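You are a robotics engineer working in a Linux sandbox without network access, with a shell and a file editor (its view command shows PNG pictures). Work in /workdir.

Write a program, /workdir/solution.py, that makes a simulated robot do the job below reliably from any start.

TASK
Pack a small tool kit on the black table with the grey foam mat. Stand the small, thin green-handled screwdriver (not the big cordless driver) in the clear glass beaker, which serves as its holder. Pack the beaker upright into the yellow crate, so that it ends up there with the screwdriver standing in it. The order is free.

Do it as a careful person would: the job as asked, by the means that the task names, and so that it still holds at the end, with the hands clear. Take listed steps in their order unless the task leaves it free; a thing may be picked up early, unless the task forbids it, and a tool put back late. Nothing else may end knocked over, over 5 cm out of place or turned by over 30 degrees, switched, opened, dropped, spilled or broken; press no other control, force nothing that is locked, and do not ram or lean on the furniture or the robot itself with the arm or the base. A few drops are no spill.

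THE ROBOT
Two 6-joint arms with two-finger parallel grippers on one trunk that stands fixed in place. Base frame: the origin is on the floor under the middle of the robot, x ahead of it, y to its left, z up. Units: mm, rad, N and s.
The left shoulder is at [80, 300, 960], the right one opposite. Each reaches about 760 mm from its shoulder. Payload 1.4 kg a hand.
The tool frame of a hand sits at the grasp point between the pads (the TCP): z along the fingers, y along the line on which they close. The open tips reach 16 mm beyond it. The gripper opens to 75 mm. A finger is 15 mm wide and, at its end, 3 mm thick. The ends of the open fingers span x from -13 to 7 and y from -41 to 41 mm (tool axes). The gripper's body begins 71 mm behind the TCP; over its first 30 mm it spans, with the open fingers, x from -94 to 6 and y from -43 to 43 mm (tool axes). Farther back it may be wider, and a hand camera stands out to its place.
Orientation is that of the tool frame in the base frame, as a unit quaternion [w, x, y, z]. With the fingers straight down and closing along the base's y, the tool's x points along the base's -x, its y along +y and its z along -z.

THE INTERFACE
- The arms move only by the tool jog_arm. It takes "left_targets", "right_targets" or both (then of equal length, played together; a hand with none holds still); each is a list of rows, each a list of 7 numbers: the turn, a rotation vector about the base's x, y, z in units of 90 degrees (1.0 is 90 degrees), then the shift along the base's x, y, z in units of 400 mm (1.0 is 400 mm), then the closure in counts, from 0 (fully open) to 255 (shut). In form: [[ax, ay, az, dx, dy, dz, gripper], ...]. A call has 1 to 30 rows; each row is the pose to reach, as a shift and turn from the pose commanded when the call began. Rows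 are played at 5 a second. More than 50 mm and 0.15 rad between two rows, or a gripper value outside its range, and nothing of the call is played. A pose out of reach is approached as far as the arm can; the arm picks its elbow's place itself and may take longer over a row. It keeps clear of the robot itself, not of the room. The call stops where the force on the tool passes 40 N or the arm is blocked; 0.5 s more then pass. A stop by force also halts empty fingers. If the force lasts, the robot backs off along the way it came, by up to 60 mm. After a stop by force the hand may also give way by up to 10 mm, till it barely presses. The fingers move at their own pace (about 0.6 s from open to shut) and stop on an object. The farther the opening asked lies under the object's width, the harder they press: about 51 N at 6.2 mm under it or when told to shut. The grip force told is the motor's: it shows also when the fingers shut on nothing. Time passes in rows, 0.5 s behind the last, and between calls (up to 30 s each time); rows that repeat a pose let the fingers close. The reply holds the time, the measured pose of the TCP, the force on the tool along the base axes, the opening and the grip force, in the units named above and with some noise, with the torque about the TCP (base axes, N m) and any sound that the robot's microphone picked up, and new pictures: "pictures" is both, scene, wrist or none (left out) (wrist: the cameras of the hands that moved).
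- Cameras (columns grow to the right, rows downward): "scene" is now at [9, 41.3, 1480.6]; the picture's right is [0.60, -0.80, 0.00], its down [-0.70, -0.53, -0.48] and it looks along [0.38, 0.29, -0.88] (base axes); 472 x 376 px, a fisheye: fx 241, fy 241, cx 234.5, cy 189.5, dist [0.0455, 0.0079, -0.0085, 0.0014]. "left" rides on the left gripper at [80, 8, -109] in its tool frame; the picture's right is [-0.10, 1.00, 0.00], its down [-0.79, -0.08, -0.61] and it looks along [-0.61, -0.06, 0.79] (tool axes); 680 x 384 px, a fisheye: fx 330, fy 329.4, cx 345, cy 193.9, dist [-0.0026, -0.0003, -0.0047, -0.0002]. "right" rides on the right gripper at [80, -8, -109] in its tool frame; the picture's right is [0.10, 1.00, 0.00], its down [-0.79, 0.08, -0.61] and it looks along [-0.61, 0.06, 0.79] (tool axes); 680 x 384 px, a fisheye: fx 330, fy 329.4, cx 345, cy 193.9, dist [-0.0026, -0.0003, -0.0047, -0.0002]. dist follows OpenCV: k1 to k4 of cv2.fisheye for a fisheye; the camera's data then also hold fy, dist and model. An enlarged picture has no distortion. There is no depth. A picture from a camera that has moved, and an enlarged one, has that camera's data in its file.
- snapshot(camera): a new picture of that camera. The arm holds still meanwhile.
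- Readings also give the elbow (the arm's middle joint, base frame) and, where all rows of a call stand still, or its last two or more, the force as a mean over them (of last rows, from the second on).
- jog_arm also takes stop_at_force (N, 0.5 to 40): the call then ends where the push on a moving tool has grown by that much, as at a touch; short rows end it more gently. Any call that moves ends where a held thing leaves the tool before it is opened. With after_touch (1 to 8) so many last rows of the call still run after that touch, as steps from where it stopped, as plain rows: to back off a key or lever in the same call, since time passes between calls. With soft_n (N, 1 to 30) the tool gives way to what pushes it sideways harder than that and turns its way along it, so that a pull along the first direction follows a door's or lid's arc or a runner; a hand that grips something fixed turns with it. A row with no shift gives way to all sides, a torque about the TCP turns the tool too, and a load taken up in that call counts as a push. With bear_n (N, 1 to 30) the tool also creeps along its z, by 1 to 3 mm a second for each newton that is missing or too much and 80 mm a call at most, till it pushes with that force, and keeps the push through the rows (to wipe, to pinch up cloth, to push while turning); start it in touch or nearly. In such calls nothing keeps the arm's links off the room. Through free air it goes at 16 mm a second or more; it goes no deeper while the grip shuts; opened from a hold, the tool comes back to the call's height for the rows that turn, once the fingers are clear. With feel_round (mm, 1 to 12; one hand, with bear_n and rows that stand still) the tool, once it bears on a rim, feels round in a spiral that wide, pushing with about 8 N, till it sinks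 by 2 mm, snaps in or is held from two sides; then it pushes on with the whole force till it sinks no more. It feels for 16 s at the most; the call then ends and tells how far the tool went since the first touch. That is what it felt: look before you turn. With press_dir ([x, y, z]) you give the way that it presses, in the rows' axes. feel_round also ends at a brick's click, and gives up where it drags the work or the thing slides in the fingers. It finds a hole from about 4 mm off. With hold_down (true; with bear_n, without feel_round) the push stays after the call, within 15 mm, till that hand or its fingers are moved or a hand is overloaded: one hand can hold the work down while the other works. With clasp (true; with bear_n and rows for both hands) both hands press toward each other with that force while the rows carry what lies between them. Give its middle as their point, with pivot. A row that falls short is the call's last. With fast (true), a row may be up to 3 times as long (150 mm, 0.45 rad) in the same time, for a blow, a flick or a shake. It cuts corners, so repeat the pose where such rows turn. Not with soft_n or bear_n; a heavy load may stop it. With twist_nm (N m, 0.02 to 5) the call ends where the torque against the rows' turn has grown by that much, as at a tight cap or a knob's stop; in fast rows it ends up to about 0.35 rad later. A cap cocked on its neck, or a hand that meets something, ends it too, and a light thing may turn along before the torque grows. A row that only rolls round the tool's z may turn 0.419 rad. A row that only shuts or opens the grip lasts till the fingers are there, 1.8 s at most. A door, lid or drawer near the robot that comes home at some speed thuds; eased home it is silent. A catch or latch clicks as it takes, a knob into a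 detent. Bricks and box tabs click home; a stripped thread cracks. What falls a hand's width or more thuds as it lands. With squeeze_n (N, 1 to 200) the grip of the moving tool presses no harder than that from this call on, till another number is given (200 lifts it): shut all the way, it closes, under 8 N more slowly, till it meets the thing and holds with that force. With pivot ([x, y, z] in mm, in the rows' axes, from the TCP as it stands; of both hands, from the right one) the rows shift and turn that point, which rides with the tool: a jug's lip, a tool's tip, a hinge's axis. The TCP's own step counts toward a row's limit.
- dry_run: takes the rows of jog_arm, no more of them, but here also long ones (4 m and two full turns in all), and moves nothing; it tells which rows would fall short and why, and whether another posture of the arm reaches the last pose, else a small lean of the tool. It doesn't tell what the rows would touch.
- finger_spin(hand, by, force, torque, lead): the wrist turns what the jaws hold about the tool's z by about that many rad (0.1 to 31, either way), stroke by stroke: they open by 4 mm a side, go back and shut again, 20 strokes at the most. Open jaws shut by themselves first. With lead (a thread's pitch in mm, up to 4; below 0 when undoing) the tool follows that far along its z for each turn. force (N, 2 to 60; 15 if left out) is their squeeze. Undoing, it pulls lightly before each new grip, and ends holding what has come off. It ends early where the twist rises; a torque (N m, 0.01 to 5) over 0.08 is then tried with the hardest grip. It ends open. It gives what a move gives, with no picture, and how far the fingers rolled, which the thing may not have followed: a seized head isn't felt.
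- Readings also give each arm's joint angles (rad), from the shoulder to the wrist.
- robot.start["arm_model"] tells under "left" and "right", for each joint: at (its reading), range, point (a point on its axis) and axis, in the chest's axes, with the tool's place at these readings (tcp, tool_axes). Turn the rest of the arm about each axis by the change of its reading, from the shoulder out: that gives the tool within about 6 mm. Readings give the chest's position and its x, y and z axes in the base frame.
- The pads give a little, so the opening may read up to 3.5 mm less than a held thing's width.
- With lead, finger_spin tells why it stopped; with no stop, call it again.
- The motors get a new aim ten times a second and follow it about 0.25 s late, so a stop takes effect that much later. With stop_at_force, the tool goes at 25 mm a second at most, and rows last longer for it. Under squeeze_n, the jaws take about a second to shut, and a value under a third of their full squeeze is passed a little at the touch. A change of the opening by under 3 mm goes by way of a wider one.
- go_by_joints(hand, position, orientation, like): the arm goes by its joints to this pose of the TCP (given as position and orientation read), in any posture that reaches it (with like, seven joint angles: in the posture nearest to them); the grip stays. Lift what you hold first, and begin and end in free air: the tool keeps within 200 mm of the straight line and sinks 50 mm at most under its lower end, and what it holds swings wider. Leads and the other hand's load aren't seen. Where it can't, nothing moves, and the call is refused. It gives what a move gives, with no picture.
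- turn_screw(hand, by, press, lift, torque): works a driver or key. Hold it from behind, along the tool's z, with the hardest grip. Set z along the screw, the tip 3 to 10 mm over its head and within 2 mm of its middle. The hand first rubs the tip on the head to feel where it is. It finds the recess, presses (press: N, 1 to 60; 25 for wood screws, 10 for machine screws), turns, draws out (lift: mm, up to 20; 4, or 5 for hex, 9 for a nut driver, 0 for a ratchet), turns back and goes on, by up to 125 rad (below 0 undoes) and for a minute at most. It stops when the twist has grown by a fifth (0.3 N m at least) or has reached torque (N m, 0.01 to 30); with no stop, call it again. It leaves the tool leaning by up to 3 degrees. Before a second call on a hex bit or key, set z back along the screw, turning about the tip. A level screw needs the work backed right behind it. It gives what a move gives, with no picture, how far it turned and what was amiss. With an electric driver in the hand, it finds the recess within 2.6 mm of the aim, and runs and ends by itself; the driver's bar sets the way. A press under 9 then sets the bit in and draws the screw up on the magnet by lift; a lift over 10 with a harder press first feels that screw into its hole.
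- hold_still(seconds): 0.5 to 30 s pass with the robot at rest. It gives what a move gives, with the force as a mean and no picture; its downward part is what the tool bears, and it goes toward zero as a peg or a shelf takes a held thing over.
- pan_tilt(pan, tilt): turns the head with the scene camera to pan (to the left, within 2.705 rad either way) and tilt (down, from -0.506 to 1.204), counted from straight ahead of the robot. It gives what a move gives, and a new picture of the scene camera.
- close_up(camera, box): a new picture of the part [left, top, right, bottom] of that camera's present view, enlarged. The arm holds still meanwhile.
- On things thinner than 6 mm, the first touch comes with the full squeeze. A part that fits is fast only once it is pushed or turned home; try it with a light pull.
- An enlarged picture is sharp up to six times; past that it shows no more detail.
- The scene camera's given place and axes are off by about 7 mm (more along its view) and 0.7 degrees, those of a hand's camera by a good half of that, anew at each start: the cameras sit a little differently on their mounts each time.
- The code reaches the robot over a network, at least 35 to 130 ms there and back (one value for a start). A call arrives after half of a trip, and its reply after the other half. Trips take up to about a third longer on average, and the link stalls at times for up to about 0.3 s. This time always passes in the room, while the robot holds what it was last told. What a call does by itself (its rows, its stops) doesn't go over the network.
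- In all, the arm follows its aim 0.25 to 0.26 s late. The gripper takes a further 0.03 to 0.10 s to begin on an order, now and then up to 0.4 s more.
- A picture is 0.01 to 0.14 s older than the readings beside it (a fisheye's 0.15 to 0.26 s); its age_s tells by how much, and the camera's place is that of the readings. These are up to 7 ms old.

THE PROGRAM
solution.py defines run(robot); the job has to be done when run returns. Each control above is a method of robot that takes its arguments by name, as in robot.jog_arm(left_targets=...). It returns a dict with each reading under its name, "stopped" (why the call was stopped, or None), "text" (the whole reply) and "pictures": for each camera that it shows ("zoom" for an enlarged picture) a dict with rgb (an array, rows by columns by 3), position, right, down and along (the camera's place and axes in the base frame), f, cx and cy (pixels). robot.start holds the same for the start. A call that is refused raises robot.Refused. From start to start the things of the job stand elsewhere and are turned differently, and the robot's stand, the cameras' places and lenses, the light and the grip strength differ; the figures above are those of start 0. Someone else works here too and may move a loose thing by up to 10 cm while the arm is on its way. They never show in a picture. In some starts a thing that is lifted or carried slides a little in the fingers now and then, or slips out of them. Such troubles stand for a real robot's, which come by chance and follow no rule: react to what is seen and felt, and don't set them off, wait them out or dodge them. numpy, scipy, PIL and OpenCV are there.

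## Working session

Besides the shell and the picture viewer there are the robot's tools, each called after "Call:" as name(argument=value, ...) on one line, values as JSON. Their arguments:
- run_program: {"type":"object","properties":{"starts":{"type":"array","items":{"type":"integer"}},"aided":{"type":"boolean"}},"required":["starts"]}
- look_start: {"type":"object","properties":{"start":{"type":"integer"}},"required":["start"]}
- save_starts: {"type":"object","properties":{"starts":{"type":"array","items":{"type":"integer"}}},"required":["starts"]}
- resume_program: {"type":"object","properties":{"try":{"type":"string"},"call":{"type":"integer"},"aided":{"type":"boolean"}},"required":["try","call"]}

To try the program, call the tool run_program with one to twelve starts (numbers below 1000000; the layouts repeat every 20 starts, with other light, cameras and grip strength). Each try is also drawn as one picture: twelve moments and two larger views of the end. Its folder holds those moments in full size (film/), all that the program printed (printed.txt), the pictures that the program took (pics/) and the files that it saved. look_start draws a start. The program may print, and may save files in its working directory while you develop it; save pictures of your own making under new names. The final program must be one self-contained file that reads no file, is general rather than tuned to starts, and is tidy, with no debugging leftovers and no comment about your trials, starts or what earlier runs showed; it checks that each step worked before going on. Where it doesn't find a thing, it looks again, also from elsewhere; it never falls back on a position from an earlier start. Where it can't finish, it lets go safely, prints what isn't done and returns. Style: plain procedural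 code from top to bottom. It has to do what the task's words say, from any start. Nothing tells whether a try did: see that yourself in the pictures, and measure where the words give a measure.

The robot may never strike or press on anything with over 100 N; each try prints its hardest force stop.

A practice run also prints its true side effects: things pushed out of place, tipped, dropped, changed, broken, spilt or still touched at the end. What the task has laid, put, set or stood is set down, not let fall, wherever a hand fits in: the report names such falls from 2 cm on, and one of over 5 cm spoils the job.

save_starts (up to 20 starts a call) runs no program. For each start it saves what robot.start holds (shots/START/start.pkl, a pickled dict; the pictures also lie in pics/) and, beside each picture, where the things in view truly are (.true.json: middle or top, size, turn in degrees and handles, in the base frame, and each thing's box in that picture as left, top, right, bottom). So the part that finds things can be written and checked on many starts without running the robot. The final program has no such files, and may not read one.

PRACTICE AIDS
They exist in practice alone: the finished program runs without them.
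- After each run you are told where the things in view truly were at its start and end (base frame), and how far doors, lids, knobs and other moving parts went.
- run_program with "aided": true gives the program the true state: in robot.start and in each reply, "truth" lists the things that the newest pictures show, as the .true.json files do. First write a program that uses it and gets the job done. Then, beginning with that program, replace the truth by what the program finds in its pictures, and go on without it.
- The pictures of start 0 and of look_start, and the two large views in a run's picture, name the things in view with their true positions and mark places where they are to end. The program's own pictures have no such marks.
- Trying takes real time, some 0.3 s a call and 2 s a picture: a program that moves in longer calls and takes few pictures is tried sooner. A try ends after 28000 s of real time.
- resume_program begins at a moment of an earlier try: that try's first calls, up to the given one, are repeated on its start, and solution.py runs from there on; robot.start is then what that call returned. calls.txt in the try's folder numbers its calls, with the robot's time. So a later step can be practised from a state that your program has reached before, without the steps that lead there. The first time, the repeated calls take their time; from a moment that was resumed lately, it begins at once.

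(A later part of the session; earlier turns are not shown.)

```bash
cd /workdir && cat build.sh && cat src/a_base.py src/b_see.py
```

```text
#!/bin/bash
cd /workdir; cat src/[a-e]_*.py > prog.py
if [ "$1" = dev ]; then cat prog.py src/z_dev.py > solution.py; else cp prog.py solution.py; fi
python3 -c "import solution"; wc -l prog.py
"""Pack the glass beaker into the yellow crate and stand the small screwdriver in it, tip down.

The scene camera finds the things, and its frame is the working frame. The crate, whose shape is
known, is the landmark by which a hand's camera tells where that hand truly is. Lengths are in mm.
"""
import cv2
import numpy as np
from scipy.ndimage import map_coordinates
from scipy.optimize import least_squares
from scipy.spatial.transform import Rotation

UP = np.array([0.0, 0.0, 1.0])
HANDS = ("left", "right")

BENCH_HEIGHT = 890.0            # rough; the crate's apparent size gives the mat's real height
MAT_THICKNESS, MAT_LENGTH = 8.0, 672.0
CRATE_HALF = np.array([55.2, 70.1])
CRATE_CORNER, CRATE_HEIGHT, CRATE_WALL = 12.5, 70.0, 4.0
BEAKER_RADIUS, BEAKER_HEIGHT, BEAKER_FLOOR = 30.0, 75.0, 5.0
HANDLE_RADIUS = 6.5
TO_TIP, TO_CAP, TO_END = 46.5, 32.0, 41.5       # from the middle of the screwdriver's green part
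END_GRIP = 24.0                 # so far behind that middle it is held when it goes into the beaker
BANKS = np.radians([-12.0, -6.0, 0.0, 6.0, 12.0])
SAFE_HEIGHT = 100.0             # over the mat, for everything that travels
FULL_OPENING, NARROW_OPENING = 75.0, 27.0
SQUEEZE, GUARD = 25.0, 24.0     # N: the grip, and the push that ends a descent
ROUNDS = 14
WRIST = np.array([-44.0, 0.0, -170.0])          # in the tool frame

# A finger in the tool frame, y counted from its pad: the corners of its end, and the edges that
# the hand's camera sees against the background.
FINGER_END = np.array([[7.0, 0.0, 12.5], [-7.0, 0.0, 16.0]])
FINGER_EDGES = np.array([[[-7.1, 0.0, 14.9], [-39.9, 0.0, -34.3]],
                         [[1.9, 9.1, -6.4], [6.9, 1.4, 11.8]],
                         [[5.6, 19.1, -42.5], [2.1, 8.2, -6.0]]])

world = {}
arms = {}


class Trouble(Exception):
    """A step did not go as it should."""


def expect(condition, trouble):
    if not condition:
        raise Trouble(trouble)


# ---------------------------------------------------------------- geometry

def turn(vector):
    return Rotation.from_rotvec(vector).as_matrix()


def turn_between(start, end):
    return Rotation.from_matrix(end @ np.swapaxes(start, -1, -2)).as_rotvec()


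def unit(vector):
    return vector / (np.linalg.norm(vector, axis=-1, keepdims=True) + 1e-12)


def heading(yaw):
    return np.stack([np.cos(yaw), np.sin(yaw), np.zeros_like(yaw)], -1)


def azimuth(vector):
    return np.arctan2(vector[..., 1], vector[..., 0])


def apply(rotation, vector):
    return np.einsum("...ij,...j->...i", rotation, vector)


def combinations(*values):
    return [grid.ravel() for grid in np.meshgrid(*values, indexing="ij")]


def attitude(yaw, lean, bank=0.0):
    """Tool axes for fingers that point down, leaning toward the heading yaw, banked about it."""
    x, y, z = np.eye(3)
    yaw, lean, bank = (np.asarray(angle, float)[..., None] for angle in (yaw, lean, bank))
    return turn(yaw * z) @ turn(bank * x) @ turn(-lean * y) @ np.diag([-1.0, 1.0, -1.0])


def circle(radius, count):
    return radius * heading(np.linspace(0, 2 * np.pi, count, endpoint=False))


def crate_points(place, yaw):
    """Points whose convex hull is the crate's outside."""
    angles = (np.arange(4)[:, None] + np.linspace(0, 1, 5)).ravel() * np.pi / 2
    signs = np.repeat([[1, 1], [-1, 1], [-1, -1], [1, -1]], 5, axis=0)
    corners = np.c_[signs * (CRATE_HALF - CRATE_CORNER), np.zeros(20)]
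    rings = ((1.2, CRATE_HEIGHT), (0.0, CRATE_HEIGHT - 1.2), (0.2, 5.8), (1.3, 3.3), (3.7, 2.3))
    points = [corners + (CRATE_CORNER - inset) * heading(angles) + z * UP for inset, z in rings]
    return np.vstack(points) @ turn(yaw * UP).T + place


def outside_crate(points):
    """Level distance of points from the crate's outer wall, negative within it."""
    local = np.abs((points - world["crate"]) @ turn(world["crate_yaw"] * UP))[..., :2]
    over = local - (CRATE_HALF - CRATE_CORNER)
    return np.linalg.norm(np.maximum(over, 0), axis=-1) + np.minimum(over.max(-1), 0) - CRATE_CORNER


def finger_points(opening):
    """Points along the edges of the two wedge-shaped fingers, in the tool frame."""
    ends = [[7, 0, 12.5], [7, 3, 12.5], [-7, 0, 16], [-7, 3, 16], [0, 3, 14]]
    roots = [[3, 0, -57], [3, 33, -57], [-56, 0, -57], [-56, 33, -57], [-26, 33, -57]]
    one = np.linspace(ends, roots, 11).reshape(-1, 3) + [0, opening / 2, 0]
    return np.vstack([one, one * [1, -1, 1]])


def hand_points(hand, opening):
    """Points on the fingers, the gripper's body, the wrist and the camera on its stalk."""
    body = np.stack(combinations([-94, -60, -25, 6], [-43, -22, 0, 22, 43], [-71, -101]), -1)
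    wrist = np.vstack([circle(45, 8) + WRIST + z * UP for z in (20, -30)])
    lens = np.array([80.0, 8.0 if hand == "left" else -8.0, -109.0])
    housing = lens + np.stack(combinations([-8, 20], [-13, 13], [-20, 8]), -1)
    stalk = np.linspace(lens + [0, 0, -5], [0, 0, -115], 8)
    return np.vstack([finger_points(opening), body, wrist, housing, stalk])


# ---------------------------------------------------------------- cameras

def project(camera, points):
    offset = np.atleast_2d(points) - camera["position"]
    x, y, z = offset @ camera["right"], offset @ camera["down"], offset @ camera["along"]
    if camera.get("model") == "fisheye":
        radius = np.hypot(x, y) + 1e-9
        angle = np.arctan2(radius, z)
        scale = angle * np.polyval(np.r_[camera["dist"][::-1], 1], angle ** 2) / radius
    else:
        scale = 1 / np.maximum(z, 1e-3)
    return np.stack([camera["f"] * x * scale + camera["cx"],
                     camera.get("fy", camera["f"]) * y * scale + camera["cy"]], -1)


def rays(camera, pixels):
    pixels = np.atleast_2d(pixels)
    x = (pixels[:, 0] - camera["cx"]) / camera["f"]
    y = (pixels[:, 1] - camera["cy"]) / camera.get("fy", camera["f"])
    z = np.ones(len(x))
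    if camera.get("model") == "fisheye":
        radius = angle = np.hypot(x, y) + 1e-9
        for _ in range(6):
            angle = radius / np.polyval(np.r_[camera["dist"][::-1], 1], angle ** 2)
        x, y, z = x / radius * np.sin(angle), y / radius * np.sin(angle), np.cos(angle)
    return unit(np.c_[x, y, z] @ np.array([camera["right"], camera["down"], camera["along"]]))


def on_level(camera, pixels, height):
    directions = rays(camera, pixels)
    reach = (height - camera["position"][2]) / np.minimum(directions[:, 2], -1e-3)
    return camera["position"] + reach[:, None] * directions


def moved_camera(camera, rotation, shift):
    moved = dict(camera, position=rotation @ camera["position"] + shift)
    moved.update({axis: rotation @ camera[axis] for axis in ("right", "down", "along")})
    return moved


def level_grid(middle, half, step):
    span = np.arange(-half, half + step / 2, step)
    x, y = np.meshgrid(span, span, indexing="ij")
    return middle + np.stack([x, y, np.zeros_like(x)], -1)


def sample(camera, image, points, outside=0):
    """The image's values where the camera sees a grid of points."""
    pixels = project(camera, points).astype(np.float32)
    return cv2.remap(image, pixels, None, cv2.INTER_LINEAR, borderValue=outside)


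def close_up(robot, name, view, point, half):
    """An enlarged picture round a point; view is that camera's plain picture."""
    size = np.array(view["rgb"].shape[1::-1])
    middle = np.clip(project(view, point)[0], half, size - half - 1)
    box = [int(edge) for edge in np.r_[middle - half, middle + half]]
    return robot.close_up(camera=name, box=box)["pictures"]["zoom"]


def scene_close_up(robot, point, half):
    return close_up(robot, "scene", world["view"], point, half)


def balanced(camera):
    """The picture with the colour cast taken out."""
    image = camera["rgb"].astype(np.float32)
    pixels = image[::3, ::3].reshape(-1, 3)
    pixels = pixels[(pixels.min(1) > 30) & (pixels.max(1) < 245)]
    tints = pixels / pixels.mean(1, keepdims=True)
    greys = tints[np.abs(tints - 1).max(1) < 0.25]
    return image / np.median(greys, 0) if len(greys) > 100 else image


def log_brightness(camera, blur):
    return np.log(cv2.GaussianBlur(camera["rgb"].astype(np.float32).mean(2), (0, 0), blur) + 12)


def grown(mask, by):
    disc = cv2.getStructuringElement(cv2.MORPH_ELLIPSE, (2 * by + 1, 2 * by + 1))
    return cv2.dilate(mask.astype(np.uint8), disc) > 0


def blobs(mask, least):
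    """The mask's connected parts of at least so many pixels, the largest first."""
    _, labels, stats, _ = cv2.connectedComponentsWithStats(mask.astype(np.uint8))
    order = 1 + np.argsort(-stats[1:, cv2.CC_STAT_AREA])
    return [labels == label for label in order[:12] if stats[label, cv2.CC_STAT_AREA] >= least]


def pixels_of(mask):
    return np.argwhere(mask)[:, ::-1].astype(float)


def silhouette(camera, points):
    mask = np.zeros(camera["rgb"].shape[:2], np.uint8)
    pixels = np.clip(project(camera, points), -3000, 3000)
    cv2.fillConvexPoly(mask, cv2.convexHull(pixels.round().astype(np.int32)), 1)
    return mask > 0


def yellow(image):
    """Yellow, including the paler sheen of walls seen at a slant."""
    red, green, blue = cv2.split(cv2.GaussianBlur(image, (0, 0), 0.8))
    hue = (green > 0.58 * red) & (green < red)
    deep = hue & (blue < 0.5 * green) & (green - blue > 12)
    return hue & (blue < 0.84 * green) & (green - blue > 7) & grown(deep, 12)


def dark_green(image):
    """The handle's bluish green, unlike the lime of the cordless driver."""
    red, green, blue = cv2.split(cv2.GaussianBlur(image, (0, 0), 0.8))
    return (green > 1.2 * red) & (green - red > 9) & (green > 1.06 * blue) & (blue > 0.92 * red)


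# ---------------------------------------------------------------- finding the things

def yellow_outline(camera, hidden=None):
    """Sub-pixel points on the outline of the picture's large yellow parts."""
    image = balanced(camera)
    parts = blobs(cv2.morphologyEx(yellow(image).astype(np.uint8), cv2.MORPH_OPEN, np.ones((3, 3))), 400)
    if not parts:
        return np.zeros((0, 2))
    mask = np.any([part for part in parts if part.sum() > 0.15 * parts[0].sum()], 0).astype(np.uint8)
    contours = cv2.findContours(mask, cv2.RETR_EXTERNAL, cv2.CHAIN_APPROX_NONE)[0]
    points = np.vstack(contours)[::2, 0]
    usable = np.zeros(mask.shape, bool)
    usable[6:-6, 6:-6] = True
    if hidden is not None:
        usable &= ~hidden
    points = points[usable[points[:, 1], points[:, 0]]]
    slope = np.dstack(np.gradient(cv2.GaussianBlur(mask.astype(np.float32), (0, 0), 2.5))[::-1])
    outward = -unit(slope[points[:, 1], points[:, 0]])
    chroma = cv2.GaussianBlur(image[..., :2].mean(2) - image[..., 2], (0, 0), 0.6)
    steps = np.arange(-3.5, 3.6, 0.5)
    across = points[:, None] + steps[:, None] * outward[:, None]
    fall = np.maximum(-np.diff(map_coordinates(chroma, [across[..., 1], across[..., 0]], order=1)), 0) ** 2
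    return points + (fall @ (steps[:-1] + 0.25) / (fall.sum(1) + 1e-9))[:, None] * outward


def outline_gaps(camera, pixels, points):
    """How many pixels each given pixel lies outside the silhouette of the points' convex hull."""
    sights = unit(points - camera["position"])
    middle = unit(sights.mean(0))
    side = unit(np.cross(middle, camera["down"]))
    flat = np.c_[sights @ side, sights @ np.cross(middle, side)] / np.maximum(sights @ middle, 0.05)[:, None]
    hull = sights[cv2.convexHull(flat.astype(np.float32), returnPoints=False)[:, 0]]
    normals = unit(np.cross(hull, np.roll(hull, -1, 0)))
    normals *= -np.sign(normals @ middle)[:, None]
    return (rays(camera, pixels) @ normals.T).max(1) * camera["f"]


def softened(gaps, scale):
    """Residuals in which outliers count little."""
    return np.sign(gaps) * scale * np.sqrt(np.log1p((gaps / scale) ** 2))


def fit_crate(camera, height, height_doubt):
    """The crate's place and yaw in a close-up, and the number of outline points that agree."""
    outline = yellow_outline(camera)
    if len(outline) < 60:
        return None, None, 0
    middle = on_level(camera, outline.mean(0), height + CRATE_HEIGHT / 2)[0]

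    def residuals(x, scale):
        gaps = outline_gaps(camera, outline, crate_points(x[:3], x[3]))
        return np.r_[softened(gaps, scale), (x[2] - height) / height_doubt]

    fits = []
    for yaw in np.radians([0, 45, 90, 135]):
        x = np.r_[middle[:2], height, yaw]
        for scale in (8.0, 2.5, 0.8):
            x = least_squares(residuals, x, args=(scale,), x_scale=[1, 1, 1, 0.02], max_nfev=30).x
        fits.append((x[:3], x[3], int(np.sum(np.abs(residuals(x, 100.0)) < 1.5))))
    return max(fits, key=lambda fit: fit[2])


def find_crate(robot):
    """Turn the head to the crate and measure it; the head is left there."""
    for pan in (0.3, -0.5, 1.0):
        wide = robot.pan_tilt(pan=pan, tilt=0.85)["pictures"]["scene"]
        places = [on_level(wide, pixels_of(part).mean(0), BENCH_HEIGHT + CRATE_HEIGHT / 2)[0]
                  for part in blobs(yellow(balanced(wide)), 150)]
        for place in [place for place in places if np.hypot(*place[:2]) < 1000][:3]:
            sight = place - wide["position"]
            tilt = min(1.15, np.arctan2(-sight[2], np.hypot(*sight[:2])))
            world["view"] = robot.pan_tilt(pan=float(azimuth(sight)), tilt=float(tilt))["pictures"]["scene"]
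            crate, yaw, agreeing = fit_crate(scene_close_up(robot, place, 45), BENCH_HEIGHT, 20.0)
            if agreeing > 150:
                world.update(crate=crate, crate_yaw=yaw, mat=crate[2])
                return True
    return False


def crate_agreement(robot):
    """Of the yellow outline that the scene camera sees: how many points fit the crate's known place,
    and the share that lies outside it."""
    camera = scene_close_up(robot, world["crate"] + 35 * UP, 48)
    outline = yellow_outline(camera)
    if len(outline) < 40:
        return 0, 0.0
    gaps = outline_gaps(camera, outline, crate_points(world["crate"], world["crate_yaw"]))
    return np.sum(np.abs(gaps) < 2.5), np.mean(gaps > 6)


def crate_stayed(robot):
    agreeing, straying = crate_agreement(robot)
    return agreeing > 25 and straying < 0.15


def refind_crate(robot):
    """Measure the crate anew with the head as it stands."""
    for half in (48, 75):
        crate, yaw, agreeing = fit_crate(scene_close_up(robot, world["crate"] + 35 * UP, half), world["mat"], 0.05)
        if agreeing > 6000 / half:
            world.update(crate=crate, crate_yaw=yaw)
            return True
    return False


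def find_strip(grid, shade):
    """The mat's near edge as a point and the heading inward of it, and the bare table's width before it.

    shade is 1 where the top view is light, -1 where it is dark and 0 elsewhere."""
    offset = grid[shade != 0] - world["crate"]
    shade = shade[shade != 0]
    best = (-np.inf,)
    for yaw in azimuth(world["crate"]) + np.radians(np.arange(-60, 60, 0.5)):
        bands = np.floor((offset @ heading(yaw) + 400) / 4).astype(int)
        inside = (bands >= 0) & (bands < 120)
        profile = np.convolve(np.bincount(bands[inside], shade[inside], 120), np.ones(3))[2:-2]
        mat, table = combinations(np.arange(40, 100), np.arange(14, 36))
        steps = profile[mat + 4] - profile[mat - 3] + profile[mat - table - 3] - profile[mat - table]
        best = max(best, (steps.max(), yaw, 4.0 * mat[steps.argmax()] - 400, 4.0 * table[steps.argmax()]))
    _, yaw, depth, width = best
    return world["crate"] + depth * heading(yaw), yaw, width - 26      # the table's front face shows too


def map_table(camera):
    """Find the mat's edges and the bare strip before it, and bound the height of the clutter."""
    step = 3.0
    grid = level_grid(world["crate"], 420.0, step)
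    top = sample(camera, balanced(camera), grid)
    light = cv2.medianBlur(top.mean(2), 3)
    neutral = (np.ptp(top, axis=2) < 0.2 * light + 6) & (light > 0)
    plain = neutral & (cv2.morphologyEx(light, cv2.MORPH_GRADIENT, np.ones((3, 3))) < 0.25 * light + 6)
    mat_light = np.percentile(light[plain & (np.abs(outside_crate(grid) - 70) < 60)], 75)
    dark = light < 0.62 * mat_light
    grey = plain & ~dark & (light < 1.3 * mat_light)
    world["edge"], world["edge_yaw"], world["strip_width"] = find_strip(grid, neutral * np.where(dark, -1, 1))
    inward, along = table_place(grid)
    parts = blobs(grey & (inward > 10) & (inward < 250), 150)
    mat = np.any([part for part in parts if outside_crate(grid[part]).min() < 80] or [grey], 0)
    first, last = np.percentile(along[mat], [0.3, 99.7])
    first, last = world["sides"] = first, min(last, first + MAT_LENGTH)
    on_mat = (inward > 22) & (along > first + 10) & (along < last - 10)
    on_strip = (inward < -8) & (inward > -world["strip_width"])

    taken = (on_mat & ~grey) | (on_strip & ~(neutral & dark)) | yellow(top)
    taken = cv2.morphologyEx(taken.astype(np.uint8), cv2.MORPH_OPEN, np.ones((3, 3))) > 0
    eye, standing, heights = camera["position"], taken.copy(), np.zeros(light.shape, np.float32)
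    for height in range(5, 55, 5):
        heights[standing] = height
        behind = eye + (grid - eye) * (eye[2] - world["mat"]) / (eye[2] - world["mat"] - height)
        index = np.clip(np.round((behind - grid[0, 0])[..., :2] / step).astype(int), 0, len(grid) - 1)
        standing &= taken[index[..., 0], index[..., 1]]
    heights[outside_crate(grid) < 8] = 0
    world.update(clutter=cv2.dilate(heights, np.ones((3, 3))), map_corner=grid[0, 0], map_step=step)


def table_place(points):
    """Points as (distance inward of the mat's near edge, distance along it)."""
    offset = points - world["edge"]
    return offset @ heading(world["edge_yaw"]), offset @ heading(world["edge_yaw"] + np.pi / 2)


def ground_under(point):
    if outside_crate(point) < 0:
        return world["mat"] + CRATE_WALL
    return world["mat"] - (MAT_THICKNESS if table_place(point)[0] < 0 else 0.0)


def clutter_at(points):
    index = np.round((points - world["map_corner"])[..., :2] / world["map_step"]).astype(int)
    index = np.clip(index, 0, len(world["clutter"]) - 1)
    return world["clutter"][index[..., 0], index[..., 1]]


def ring_scores(camera, middle, half, step, radius, angles):
    """For a level grid of centres, the share of a circle's arc that shows as a thin dark line."""
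    sight = middle - camera["position"]
    stretch = np.linalg.norm(sight) / max(abs(sight[2]), 1.0)
    top = sample(camera, log_brightness(camera, 0.6), level_grid(middle, half + radius + 14, step))
    size, mid = level_grid(middle, half, step).shape[:2], (len(top) - 1) / 2
    total = np.zeros(size, np.float32)
    for angle in angles:
        out, round_ = heading(angle), heading(angle + np.pi / 2)
        off = angle - azimuth(sight)
        gap = min(12.0, 1.9 * np.hypot(stretch * np.cos(off), np.sin(off)))
        inner, line, outer = (
            sum(cv2.getRectSubPix(top, size, tuple(mid + (reach * out + slide * round_)[1::-1] / step))
                for slide in (-1.2, 0.0, 1.2)) / 3
            for reach in (radius - gap, radius, radius + gap))
        total += np.clip((np.minimum(inner, outer) - line) / 0.06, -0.3, 1.0)
    return total / len(angles)


def beaker_candidates(camera, middle, half, step, count):
    """The likeliest places of the beaker's foot near middle, scored by its rim and its floor's far edge."""
    rim = ring_scores(camera, middle + BEAKER_HEIGHT * UP, half, step, BEAKER_RADIUS - 1.2,
                      np.linspace(0, 2 * np.pi, 72, endpoint=False))
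    floor = ring_scores(camera, middle + BEAKER_FLOOR * UP, half, step, BEAKER_RADIUS - 3,
                        azimuth(middle - camera["position"]) + np.linspace(-1.2, 1.2, 30))
    scores = 0.6 * rim + 0.4 * cv2.dilate(floor, np.ones((2 * int(2.5 / step) + 1,) * 2))
    places, found = level_grid(middle, half, step), []
    for _ in range(count):
        index = np.unravel_index(scores.argmax(), scores.shape)
        found.append((places[index], float(scores[index])))
        scores[np.linalg.norm(places - places[index], axis=-1) < 20] = -1
    return found


def beaker_near(robot, foot, reach):
    """The beaker's foot and its score in a narrow close-up of the scene camera."""
    return beaker_candidates(scene_close_up(robot, foot + 45 * UP, 36), foot, reach, 0.5, 1)[0]


def find_beaker(robot):
    """The middle of the standing beaker's foot, or None."""
    foot, score = beaker_near(robot, world["crate"] + CRATE_WALL * UP, 42)
    if score > 0.35 and outside_crate(foot) < 4 - BEAKER_RADIUS:
        return foot
    best = (None, 0.36)
    for aside in (0, -200, 200):
        middle = world["crate"] + aside * heading(world["edge_yaw"] + np.pi / 2)
        for rough, _ in beaker_candidates(scene_close_up(robot, middle + 45 * UP, 75), middle, 250, 1.0, 3):
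            rough[2] = ground_under(rough)
            best = max(best, beaker_near(robot, rough, 14), key=lambda candidate: candidate[1])
            if best[1] > 0.5:
                return best[0]
    return best[0]


def lying_driver(camera, near, reach):
    """The screwdriver lying near a point at that height: its green middle and the way to its tip."""
    step = 0.75
    grid = level_grid(near, reach + 50, step)
    top = sample(camera, balanced(camera), grid)
    gold = yellow(top)
    for part in blobs(dark_green(top), 180 / step ** 2):
        points = grid[part]
        middle = points.mean(0)
        spread, axes = np.linalg.eigh(np.cov(points[:, :2].T))
        if np.linalg.norm(middle - near) > reach or not 30 < np.sqrt(12 * spread[1]) < 70:
            continue
        axis = np.r_[axes[:, 1], 0]
        ends = [gold[np.linalg.norm(grid - (middle + sign * TO_CAP * axis), axis=-1) < 6].mean() for sign in (1, -1)]
        if max(ends) > 0.3:
            return middle, axis * (1 if ends[1] > ends[0] else -1)
    return None


def find_driver(robot, wide):
    """The lying screwdriver, looked for in a wide close-up and measured in a narrow one."""
    for part in blobs(dark_green(balanced(wide)), 25)[:4]:
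        pixel = pixels_of(part).mean(0)
        rough = on_level(wide, pixel, world["mat"] + HANDLE_RADIUS)[0]
        rough = on_level(wide, pixel, ground_under(rough) + HANDLE_RADIUS)[0]
        driver = lying_driver(scene_close_up(robot, rough, 34), rough, 25)
        if driver is not None:
            return driver
    return None


def driver_stands_in_beaker(robot):
    """Whether the green that shows in the beaker is a handle that leans on the rim with its tip on the floor."""
    foot = world["beaker"]
    camera = scene_close_up(robot, foot + 50 * UP, 30)
    glass = np.vstack([circle(BEAKER_RADIUS + 10, 24) + foot + z * UP for z in (0, BEAKER_HEIGHT + 10)])
    green = pixels_of(dark_green(balanced(camera)) & silhouette(camera, glass))
    if len(green) < 60:
        return False
    tips = np.vstack([circle(8, 5), circle(17, 10), circle(25, 16)]) + foot + BEAKER_FLOOR * UP
    rests = circle(21, 24) + foot + BEAKER_HEIGHT * UP
    tip, rest = combinations(np.arange(len(tips)), np.arange(len(rests)))
    lengths = TO_TIP + np.linspace(-19, 19, 8)
    handles = tips[tip, None] + lengths[:, None] * unit(rests[rest] - tips[tip])[:, None]
    sights = rays(camera, green[::len(green) // 60])
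    gaps = np.linalg.norm(np.cross((handles - camera["position"])[:, :, None], sights), axis=-1).min(1)
    return np.mean(gaps < HANDLE_RADIUS + 2, axis=1).max() > 0.85
```

```bash
cd /workdir && cat src/c_arm.py src/d_plan.py
```

```text
# ---------------------------------------------------------------- the arms

def set_up_arm(start, hand):
    model = start["arm_model"][hand]
    joints = [i for i, axis in enumerate(model["axis"]) if np.any(axis)]
    chest, chest_axes = np.array(start["chest position"]), np.array(start["chest axes"])
    arm = {key: np.array(model[key], float)[joints] for key in ("at", "range", "point", "axis")}
    arm.update(joints=joints, point=arm["point"] @ chest_axes + chest, axis=unit(arm["axis"] @ chest_axes),
               tcp=np.array(model["tcp"]) @ chest_axes + chest,
               tool=Rotation.from_matrix((np.array(model["tool_axes"]) @ chest_axes).T).as_matrix(),
               reading=start, closure=0.0, held=None, parked=False, sighted=False,
               mount=np.zeros(3), mount_score=0.4, error=np.zeros(9))
    arms[hand] = arm


def forward(hand, joints, error=None):
    """Tool positions, axes and Jacobians for rows of joint readings.

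    The error holds six joint offsets and a shift; left out, it is the arm's present estimate."""
    arm = arms[hand]
    error = arm["error"] if error is None else error
    angles = np.atleast_2d(joints) + error[:6] - arm["at"]
    rotation, shift = np.tile(np.eye(3), (len(angles), 1, 1)), np.zeros((len(angles), 3))
    points, axes = [], []
    for angle, point, axis in zip(angles.T, arm["point"], arm["axis"]):
        points.append(rotation @ point + shift)
        axes.append(rotation @ axis)
        rotation = rotation @ turn(angle[:, None] * axis)
        shift = points[-1] - rotation @ point
    position = rotation @ arm["tcp"] + shift
    axes = np.stack(axes, 1)
    jacobian = np.dstack([np.cross(axes, position[:, None] - np.stack(points, 1)), axes])
    return position + error[6:], rotation @ arm["tool"], jacobian.transpose(0, 2, 1)


def inverse(hand, positions, rotations, seed=None):
    """Joint readings for rows of poses, and the room (rad) that each leaves to the arm's limits."""
    low, high = arms[hand]["range"].T.copy()
    low[2] = 0.4                                     # the elbow stays bent
    positions, rotations = np.atleast_2d(positions), rotations.reshape(-1, 3, 3)
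    joints = np.tile([0.0, 0.8, 1.1, 0.9, 1.57, 0.0] if seed is None else seed, (len(positions), 1))
    weights = np.array([1, 1, 1, 200, 200, 200])
    for _ in range(24):
        position, rotation, jacobian = forward(hand, joints)
        miss = np.c_[positions - position, turn_between(rotation, rotations)] * weights
        jacobian = jacobian * weights[:, None]
        back = jacobian.transpose(0, 2, 1)
        change = np.linalg.solve(back @ jacobian + 60 * np.eye(6), back @ miss[..., None])[..., 0]
        change /= np.maximum(1, np.abs(change).max(1, keepdims=True) / 0.4)
        joints = np.clip(joints + change, low, high)
    room = np.minimum(joints - low, high - joints) * [1, 1, 0.35, 1, 1, 1]
    return joints, np.where(np.linalg.norm(miss, axis=1) < 1.0, room.min(1), -1.0)


def read_pose(hand):
    reading = arms[hand]["reading"]
    w, x, y, z = reading[hand + "_orientation"]
    return np.array(reading[hand + "_position"]), Rotation.from_quat([x, y, z, w]).as_matrix()


def read_joints(hand):
    return np.array(arms[hand]["reading"][hand + "_joint angles"])[arms[hand]["joints"]]


def read_opening(hand):
    return arms[hand]["reading"][hand + "_grip_width"]


def true_pose(hand, error=None):
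    """The tool's pose as read, corrected by the arm's error."""
    position, rotation = read_pose(hand)
    plain, true = forward(hand, read_joints(hand), np.zeros(9)), forward(hand, read_joints(hand), error)
    return position + true[0][0] - plain[0][0], true[1][0] @ plain[1][0].T @ rotation


def present_joints(hand):
    return inverse(hand, *true_pose(hand), seed=read_joints(hand))[0][0]


def jog(robot, hand, rows, **options):
    arm = arms[hand]
    targets = [[float(value) for value in row] + [arm["closure"]] for row in rows]
    arm["reading"] = robot.jog_arm(**{hand + "_targets": targets}, **options)
    stopped, held = arm["reading"]["stopped"], arm["held"]
    if held and (stopped or read_opening(hand) < held["width"] / 2):
        arm["reading"] = robot.hold_still(seconds=1.5)
        if read_opening(hand) < 2.5:
            arm["held"] = None
            raise Trouble(f"the {held['name']} slipped out of the fingers")
    if stopped:
        position, rotation = true_pose(hand)
        world["stops"].append(position + rotation @ WRIST)
        raise Trouble(f"the {hand} arm was {stopped}")


def follow(robot, hand, waypoints, pace=24.0, **options):
    """Pass through joint waypoints, the first being the present one, at pace mm a row."""
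    path = np.vstack([np.linspace(a, b, 8, endpoint=False) for a, b in zip(waypoints, waypoints[1:])]
                     + [waypoints[-1]])
    positions, rotations, _ = forward(hand, path, np.zeros(9))
    lengths = np.maximum(np.linalg.norm(np.diff(positions, axis=0), axis=1),
                         260 * np.linalg.norm(turn_between(rotations[:-1], rotations[1:]), axis=1))
    covered = np.r_[0, np.cumsum(lengths + 1e-6)]
    marks = np.linspace(0, covered[-1], int(np.ceil(covered[-1] / pace)) + 1)
    path = np.array([np.interp(np.r_[marks, [covered[-1]] * 2], covered, angles) for angles in path.T]).T
    positions, rotations, _ = forward(hand, path, np.zeros(9))
    arms[hand]["parked"] = False
    for first in range(0, len(path) - 1, 30):
        part = slice(first + 1, first + 31)
        rows = np.c_[turn_between(rotations[first], rotations[part]) / (np.pi / 2),
                     (positions[part] - positions[first]) / 400]
        jog(robot, hand, rows, **options)


def move_straight(robot, hand, position, rotation, pace=15.0, **options):
    start, start_rotation = true_pose(hand)
    shares = np.linspace(0, 1, 6)[:, None]
    rotations = turn(shares * turn_between(start_rotation, rotation)) @ start_rotation
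    waypoints = inverse(hand, start + shares * (position - start), rotations, seed=read_joints(hand))[0]
    follow(robot, hand, waypoints, pace, **options)


def settle(robot, hand, position, rotation, within=1.5):
    """Move to a pose and take up what the soft joints leave over, most closely between the fingers."""
    for _ in range(5):
        now, now_rotation = true_pose(hand)
        miss = position - now
        if abs(miss @ rotation[:, 1]) < within and np.hypot(*miss[:2]) < 2.5 * within and abs(miss[2]) < 7 \
                and np.linalg.norm(turn_between(now_rotation, rotation)) < 0.04:
            break
        move_straight(robot, hand, position, rotation)


def raised(hand, joints):
    """Rows of joint readings with the shoulder lifted till hand and load are at the safe height."""
    joints = np.array(joints, float, ndmin=2)
    points, held = hand_points(hand, FULL_OPENING), arms[hand]["held"]
    if held:
        points = np.vstack([points, held["points"]])
    for _ in range(8):
        positions, rotations, _ = forward(hand, joints)
        lowest = positions[:, 2] + (rotations[:, 2] @ points.T).min(1)
        joints[:, 1] -= np.clip((world["mat"] + SAFE_HEIGHT - lowest) / 600, 0, 0.08)
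    return joints


def travel(robot, hand, goal, descend=True):
    """Go to the goal's joint readings by way of the safe height."""
    start = present_joints(hand)
    waypoints = [start, *raised(hand, np.linspace(start, goal, 12))] + ([goal] if descend else [])
    follow(robot, hand, waypoints)


def park(robot, hand):
    """Get the arm out of the scene camera's way: drawn back over its base, or only swung aside if it holds a thing."""
    arm = arms[hand]
    if not arm["parked"]:
        rest = present_joints(hand)[1:] if arm["held"] else [-0.25, 2.1, 1.3, 1.57, arm["at"][5]]
        travel(robot, hand, np.r_[arm["at"][0], rest], descend=False)
        arm["parked"] = True


def set_opening(robot, hand, opening, **options):
    arms[hand]["closure"] = float(np.clip(255 * (1 - opening / FULL_OPENING), 0, 255))
    jog(robot, hand, np.zeros((3, 6)), **options)
    return read_opening(hand)


# ---------------------------------------------------------------- the hands' cameras

def on_tool(hand, camera):
    """A picture of the hand's camera, with its place in the tool frame as the readings give it."""
    position, rotation = read_pose(hand)
    return moved_camera(camera, rotation.T, -rotation.T @ position)


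def mounted(hand, camera):
    return moved_camera(camera, np.eye(3), arms[hand]["mount"])


def in_world(hand, camera, error=None):
    position, rotation = true_pose(hand, error)
    return moved_camera(mounted(hand, camera), rotation, position)


def hand_picture(robot, hand):
    reply = robot.snapshot(camera=hand)
    return on_tool(hand, reply["pictures"][hand])


def fit_mount(hand, camera):
    """Tell from the fingers' outline how the camera sits on its mount, if they show better than before."""
    edges = FINGER_EDGES + [0, read_opening(hand) / 2, 0]
    points = np.linspace(edges[:, 0], edges[:, 1], 16)[1:-1].reshape(-1, 3)
    ways = np.tile(edges[:, 1] - edges[:, 0], (14, 1))
    points, ways = np.vstack([points, points * [1, -1, 1]]), np.vstack([ways, ways * [1, -1, 1]])
    tangents = unit(project(camera, points + 0.01 * ways) - project(camera, points))
    outward = np.sign(points[:, 1:2]) * np.c_[-tangents[:, 1], tangents[:, 0]]
    shift = np.zeros(3)
    for step, count, blur in ((1.5, 8, 2.5), (0.5, 4, 1.2), (0.2, 3, 1.0)):
        shifts = shift + np.stack(combinations(*[step * np.arange(-count, count + 1)] * 3), -1)
        pixels = project(camera, points - shifts[:, None])
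        down, right = (map_coordinates(slope, [pixels[..., 1], pixels[..., 0]], order=1)
                       for slope in np.gradient(blur * log_brightness(camera, blur)))
        scores = np.tanh((right * outward[:, 0] + down * outward[:, 1]) / 0.25).mean(1)
        shift = shifts[scores.argmax()]
    if scores.max() > arms[hand]["mount_score"]:
        arms[hand].update(mount=shift, mount_score=scores.max())


def behind_fingers(hand, camera):
    fingers = finger_points(read_opening(hand))
    mask = np.any([silhouette(mounted(hand, camera), finger) for finger in np.split(fingers, 2)], 0)
    mask[int(0.74 * len(mask)):] = True
    return grown(mask, 8)


def sight_crate(hand, camera):
    """Update the arm's error from the crate's outline in the hand's picture, if that fits."""
    arm = arms[hand]
    outline = yellow_outline(camera, behind_fingers(hand, camera))
    if len(outline) < 60:
        return False
    crate = crate_points(world["crate"], world["crate_yaw"])
    drift = np.r_[np.radians([0.05, 0.05, 0.05, 0.4, 0.4, 0.4]), 1.2, 1.2, 1.2]
    spread = np.linalg.cholesky(arm["doubt"] + np.diag(drift ** 2))

    def gaps(x):
        return outline_gaps(in_world(hand, camera, arm["error"] + spread @ x), outline, crate)

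    def residuals(x, scale):
        return np.r_[softened(gaps(x), scale) * np.sqrt(40 / len(outline)) / scale, x]

    x = np.zeros(9)
    for scale in (10.0, 3.0, 1.2, 0.6):
        fit = least_squares(residuals, x, args=(scale,), diff_step=None, max_nfev=15)
        x = fit.x
    if np.mean(np.abs(gaps(x)) < 1.5) < 0.6 or np.linalg.norm(x) > 6:
        return False
    arm.update(error=arm["error"] + spread @ x, doubt=spread @ np.linalg.inv(fit.jac.T @ fit.jac) @ spread.T)
    return True


def look_from_above(robot, hand, place, back, height, lean):
    """A picture of the hand's camera, with the hand so far short of a place and so high over it."""
    toward = place - arms[hand]["point"][0]
    yaw, distance = azimuth(toward), np.hypot(*toward[:2])
    position = place - max(back, distance - 490) * heading(yaw) + height * UP
    travel(robot, hand, inverse(hand, position, attitude(yaw, np.radians(lean)))[0][0])
    jog(robot, hand, np.zeros((2, 6)))
    return hand_picture(robot, hand)


def get_bearings(robot, hand):
    """Show the crate to the hand's camera, once, to learn where that hand truly is."""
    arm = arms[hand]
    if arm["sighted"]:
        return
    arm.update(error=np.zeros(9), doubt=np.diag(np.r_[np.radians([0.7, 0.7, 1, 3, 3, 3]), 12, 12, 12] ** 2))
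    set_opening(robot, hand, FULL_OPENING)
    sightings = 0
    for view in ((150, 135, 42), (110, 150, 30), (190, 150, 35), (170, 120, 45)):
        camera = look_from_above(robot, hand, world["crate"], *view)
        fit_mount(hand, camera)
        sightings += sight_crate(hand, camera)
        if sightings == 2:
            break
    expect(crate_agreement(robot)[1] < 0.15, "the crate was moved")
    expect(sightings, f"the {hand} hand's camera did not find the crate")
    arm["sighted"] = True


def search_by_hand(robot, find):
    """Look beside and behind the crate with the nearer hand's camera; find takes a picture to a result or None."""
    hand = min(HANDS, key=lambda hand: np.linalg.norm(world["crate"] - arms[hand]["point"][0]))
    get_bearings(robot, hand)
    for aside in (140, 0, -160):
        place = world["crate"] + aside * heading(world["edge_yaw"] + np.pi / 2)
        camera = look_from_above(robot, hand, place, 60, 150, 28)
        found = find(in_world(hand, camera))
        if found is not None:
            return found
    return None

# ---------------------------------------------------------------- planning

def gap_to_wall(sideways, above):
    return np.where((sideways > 0) & (above > 0), np.hypot(sideways, above), np.maximum(sideways, above))


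def clearance(points, positions, rotations, ground, beaker=None):
    """For rows of poses, how well points of the tool keep off the crate, the beaker, the ground and clutter,
    off the furniture beyond the mat's ends, and off places where an arm was stopped."""
    placed = positions[:, None] + points @ rotations.transpose(0, 2, 1)
    height = placed[..., 2] - world["mat"]
    gaps = gap_to_wall(np.abs(outside_crate(placed) + CRATE_WALL / 2) - CRATE_WALL / 2, height - CRATE_HEIGHT)
    if beaker is not None:
        radius = np.linalg.norm((placed - beaker)[..., :2], axis=-1)
        gaps = np.minimum(gaps, gap_to_wall(np.abs(radius - BEAKER_RADIUS + 1) - 1,
                                            placed[..., 2] - beaker[2] - BEAKER_HEIGHT))
    upper = points[:, 2] < -15
    gaps[:, upper] = np.minimum(gaps[:, upper], placed[:, upper, 2] - ground)
    clutter = clutter_at(placed)
    brush = np.where(clutter > 0, clutter + 6 - height, 0).clip(0, None)[:, upper].max(1)
    along = table_place(placed)[1]
    beyond = np.maximum(along.max(1) - world["sides"][1], world["sides"][0] - along.min(1))
    merit = np.minimum(gaps.min(1), 14.0) - 0.25 * brush - (np.maximum(beyond + 60, 0) / 13) ** 2
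    for stop in world["stops"]:
        merit -= 0.25 * np.maximum(50 - np.linalg.norm((positions + rotations @ WRIST - stop)[:, :2], axis=1), 0)
    return merit


def rate_poses(hand, positions, rotations, opening, ground, beaker=None, approach=25.0):
    """Merit of rows of poses, each with a straight approach from above; far below zero if out of reach."""
    points = hand_points(hand, opening)
    merit = np.full(len(positions), -100.0)
    rows = np.nonzero(np.linalg.norm(positions - arms[hand]["point"][1], axis=1) < 770)[0]
    worst = np.full(len(rows), np.inf)
    for above in (0.0, approach):
        if not len(rows):
            return merit
        places = positions[rows] + above * UP
        room = inverse(hand, places, rotations[rows])[1]
        value = clearance(points, places, rotations[rows], ground, beaker) - 150 * np.maximum(0.11 - room, 0)
        rows, worst = rows[room > 0.02], np.minimum(worst, value)[room > 0.02]
    merit[rows] = worst
    return merit


def beaker_grasps(foot, yaw, lean):
    """Poses that hold a beaker standing at foot by its upper part."""
    return foot + (BEAKER_HEIGHT - 19) * UP + 2 * heading(yaw), attitude(yaw, lean)


def rate_beaker_grasps(hand, foot, leans):
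    """For each lean, the best yaw at which to grasp or release a beaker at foot, and its merit."""
    aside = np.radians(np.arange(-50, 51, 5))
    lean, off = combinations(leans, aside)
    yaw = azimuth(foot - arms[hand]["point"][0]) + off
    merit = rate_poses(hand, *beaker_grasps(foot, yaw, lean), FULL_OPENING, world["mat"], approach=60.0)
    merit = (merit - 2.0 * np.abs(off)).reshape(len(leans), -1)
    return yaw.reshape(merit.shape)[np.arange(len(leans)), merit.argmax(1)], merit.max(1)


def plan_beaker():
    """The hand, yaw and lean with which to take the beaker so that it can be set into the crate."""
    leans = np.radians(np.arange(24, 78, 2))
    options = []
    for hand in HANDS:
        yaws, taking = rate_beaker_grasps(hand, world["beaker"], leans)
        _, setting = rate_beaker_grasps(hand, world["crate"] + CRATE_WALL * UP, leans)
        merit = np.minimum(taking, setting) + 0.2 * np.maximum(taking, setting) - 4 * np.abs(leans - 0.7)
        options.append((merit.max(), hand, yaws[merit.argmax()], leans[merit.argmax()]))
    merit, *plan = max(options)
    expect(merit > -8, "the beaker is out of reach")
    return plan


def driver_grasps(middle, axis, facing, lean, bank, behind):
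    """Poses that pinch a lying handle with the finger ends on the ground, so far behind its green middle.

    With facing 1 the tip points to the side of the hand's camera, with -1 away from it."""
    rotations = attitude(azimuth(-facing[:, None] * axis), lean, bank)
    ends = FINGER_END @ rotations.transpose(0, 2, 1)
    weights = np.exp(-ends[..., 2] / 2)
    pinch = (ends * weights[..., None]).sum(1) / weights.sum(1, keepdims=True)
    pinch[:, 2] = ends[..., 2].min(1) + HANDLE_RADIUS
    return middle - behind[:, None] * axis - pinch, rotations


def in_hand(middle, axis, positions, rotations):
    """The screwdriver's middle and axis in the tool frames."""
    back = np.swapaxes(rotations, -1, -2)
    return apply(back, middle - positions), apply(back, axis)


def rate_insertions(hand, middle, axis):
    """Poses that hold the screwdriver (middle and axis in the tool frame) tip down in the beaker."""
    spin, slant = combinations(np.radians(np.arange(0, 360, 12)), np.radians([-20, -10, 0, 10, 18, 26]))
    rotations = attitude(spin, np.arctan2(axis[0], axis[2]) - slant)
    down = rotations @ axis
    tip = world["beaker"] + (BEAKER_FLOOR + 4) * UP + 38 * down * [1, 1, 0]
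    positions = tip - TO_TIP * down - rotations @ middle
    merit = rate_poses(hand, positions, rotations, NARROW_OPENING, world["mat"], world["beaker"], approach=75.0)
    outward = np.cos(spin - azimuth(world["beaker"] - arms[hand]["point"][0]))
    return positions, rotations, merit - 8 * np.abs(slant - 0.15) + outward - 1


def insertable_grasps(hand):
    """The facings and leans of grasps from which the tip can go into the beaker, with their merits."""
    facing, lean = combinations([1.0, -1.0], np.radians(np.arange(-48, 49, 6)))
    facing, lean = facing[facing * lean < 0.05], lean[facing * lean < 0.05]
    middle, axis, zero = np.zeros(3), heading(0.0), np.zeros(len(lean))
    held = in_hand(middle, axis, *driver_grasps(middle, axis, facing, lean, zero, zero + END_GRIP))
    merit = np.array([rate_insertions(hand, *pose)[2].max() for pose in zip(*held)])
    return facing[merit > 0], lean[merit > 0], merit[merit > 0]


def rate_driver_grasps(hand, middle, axis, facing, lean, bank, behind):
    positions, rotations = driver_grasps(middle, axis, facing, lean, bank, behind)
    ground = np.min(middle[..., 2], initial=world["mat"] + HANDLE_RADIUS) - HANDLE_RADIUS
    merit = rate_poses(hand, positions, rotations, NARROW_OPENING, ground, world["beaker"])
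    return merit - 10 * np.abs(bank)


def free_spots():
    """Middles and axes with which the screwdriver fits on the bare strip, and their margins to its borders."""
    along, inward, yaw = combinations(np.arange(world["sides"][0] + 40, world["sides"][1] - 40, 25.0),
                                      [-30.0, -40.0], np.radians(np.arange(0, 360, 6)))
    middle = world["edge"] + along[:, None] * heading(world["edge_yaw"] + np.pi / 2) \
        + inward[:, None] * heading(world["edge_yaw"]) + (HANDLE_RADIUS - MAT_THICKNESS) * UP
    axis = heading(yaw)
    body = middle[:, None] + np.linspace(-TO_END, TO_TIP, 7)[:, None] * axis[:, None]
    depth = -table_place(body)[0]
    margin = np.minimum(depth[:, :5] - 10, world["strip_width"] - 18 - depth[:, :5]).min(1)
    free = (margin > 4) & (depth.min(1) > 8) & (clutter_at(body[:, :, None] + circle(18, 8)).max((1, 2)) == 0)
    return middle[free], axis[free], margin[free]


def plan_put_down(hand, grasp, insertable):
    """Where to lay the screwdriver so that a second grasp can stand it tip down.

    Returns the merit, the screwdriver's middle and axis there, and the hand's bank."""
    middle, axis, margin = free_spots()
    spot, bank = combinations(np.arange(len(middle)), BANKS)
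    ones = np.ones(len(spot))
    laying = rate_driver_grasps(hand, middle[spot], axis[spot], grasp[0] * ones, grasp[1] * ones, bank,
                                grasp[3] * ones).reshape(-1, len(BANKS))
    spot, way, bank = combinations(np.nonzero(laying.max(1) > -3)[0], np.arange(len(insertable[0])), BANKS)
    if not len(spot):
        return -100.0, None, None, None
    again = rate_driver_grasps(hand, middle[spot], axis[spot], insertable[0][way], insertable[1][way], bank,
                               END_GRIP + 0 * bank)
    parts = np.array([laying.max(1)[spot], again, insertable[2][way]])
    best = np.argmax(parts.min(0) + 0.3 * parts.sum(0) + 0.3 * np.minimum(margin[spot], 18))
    return parts[:, best].min(), middle[spot[best]], axis[spot[best]], BANKS[laying[spot[best]].argmax()]


def plan_driver():
    """The hand and the grasp (facing, lean, bank, behind) for the screwdriver, and where to lay it first, if at all."""
    middle, axis = world["driver"]
    direct, indirect = [(-100.0,)], [(-100.0,)]
    insertable = {}
    for hand in HANDS:
        if np.linalg.norm(middle - arms[hand]["point"][1]) > 760:
            continue
        insertable[hand] = facings, leans, inserting = insertable_grasps(hand)
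        if len(leans):
            way, bank = combinations(np.arange(len(leans)), BANKS)
            grasps = np.array([facings[way], leans[way], bank, END_GRIP + 0 * bank])
            taking = rate_driver_grasps(hand, middle, axis, *grasps)
            merit = np.minimum(taking, inserting[way]) + 0.2 * (taking + inserting[way] - 20)
            direct.append((merit.max(), hand, tuple(grasps[:, merit.argmax()])))
        grasps = np.array(combinations([1.0, -1.0], np.radians(np.arange(-30, 55, 3)), BANKS, [-6.0, 2.0, 10.0, 20.0]))
        merit = rate_driver_grasps(hand, middle, axis, *grasps) - 0.08 * np.abs(grasps[3] - 8) - 3 * np.abs(grasps[1] - 0.3)
        indirect.append((merit.max(), hand, tuple(grasps[:, merit.argmax()])))
    direct, indirect = max(direct), max(indirect)
    if direct[0] < -1 and indirect[0] > -10:
        _, hand, grasp = indirect
        merit, *spot = plan_put_down(hand, grasp, insertable[hand])
        if merit > max(direct[0] + 3, -4):
            return hand, grasp, spot
    expect(direct[0] > -10, "the screwdriver is out of reach")
    return (*direct[1:], None)
```

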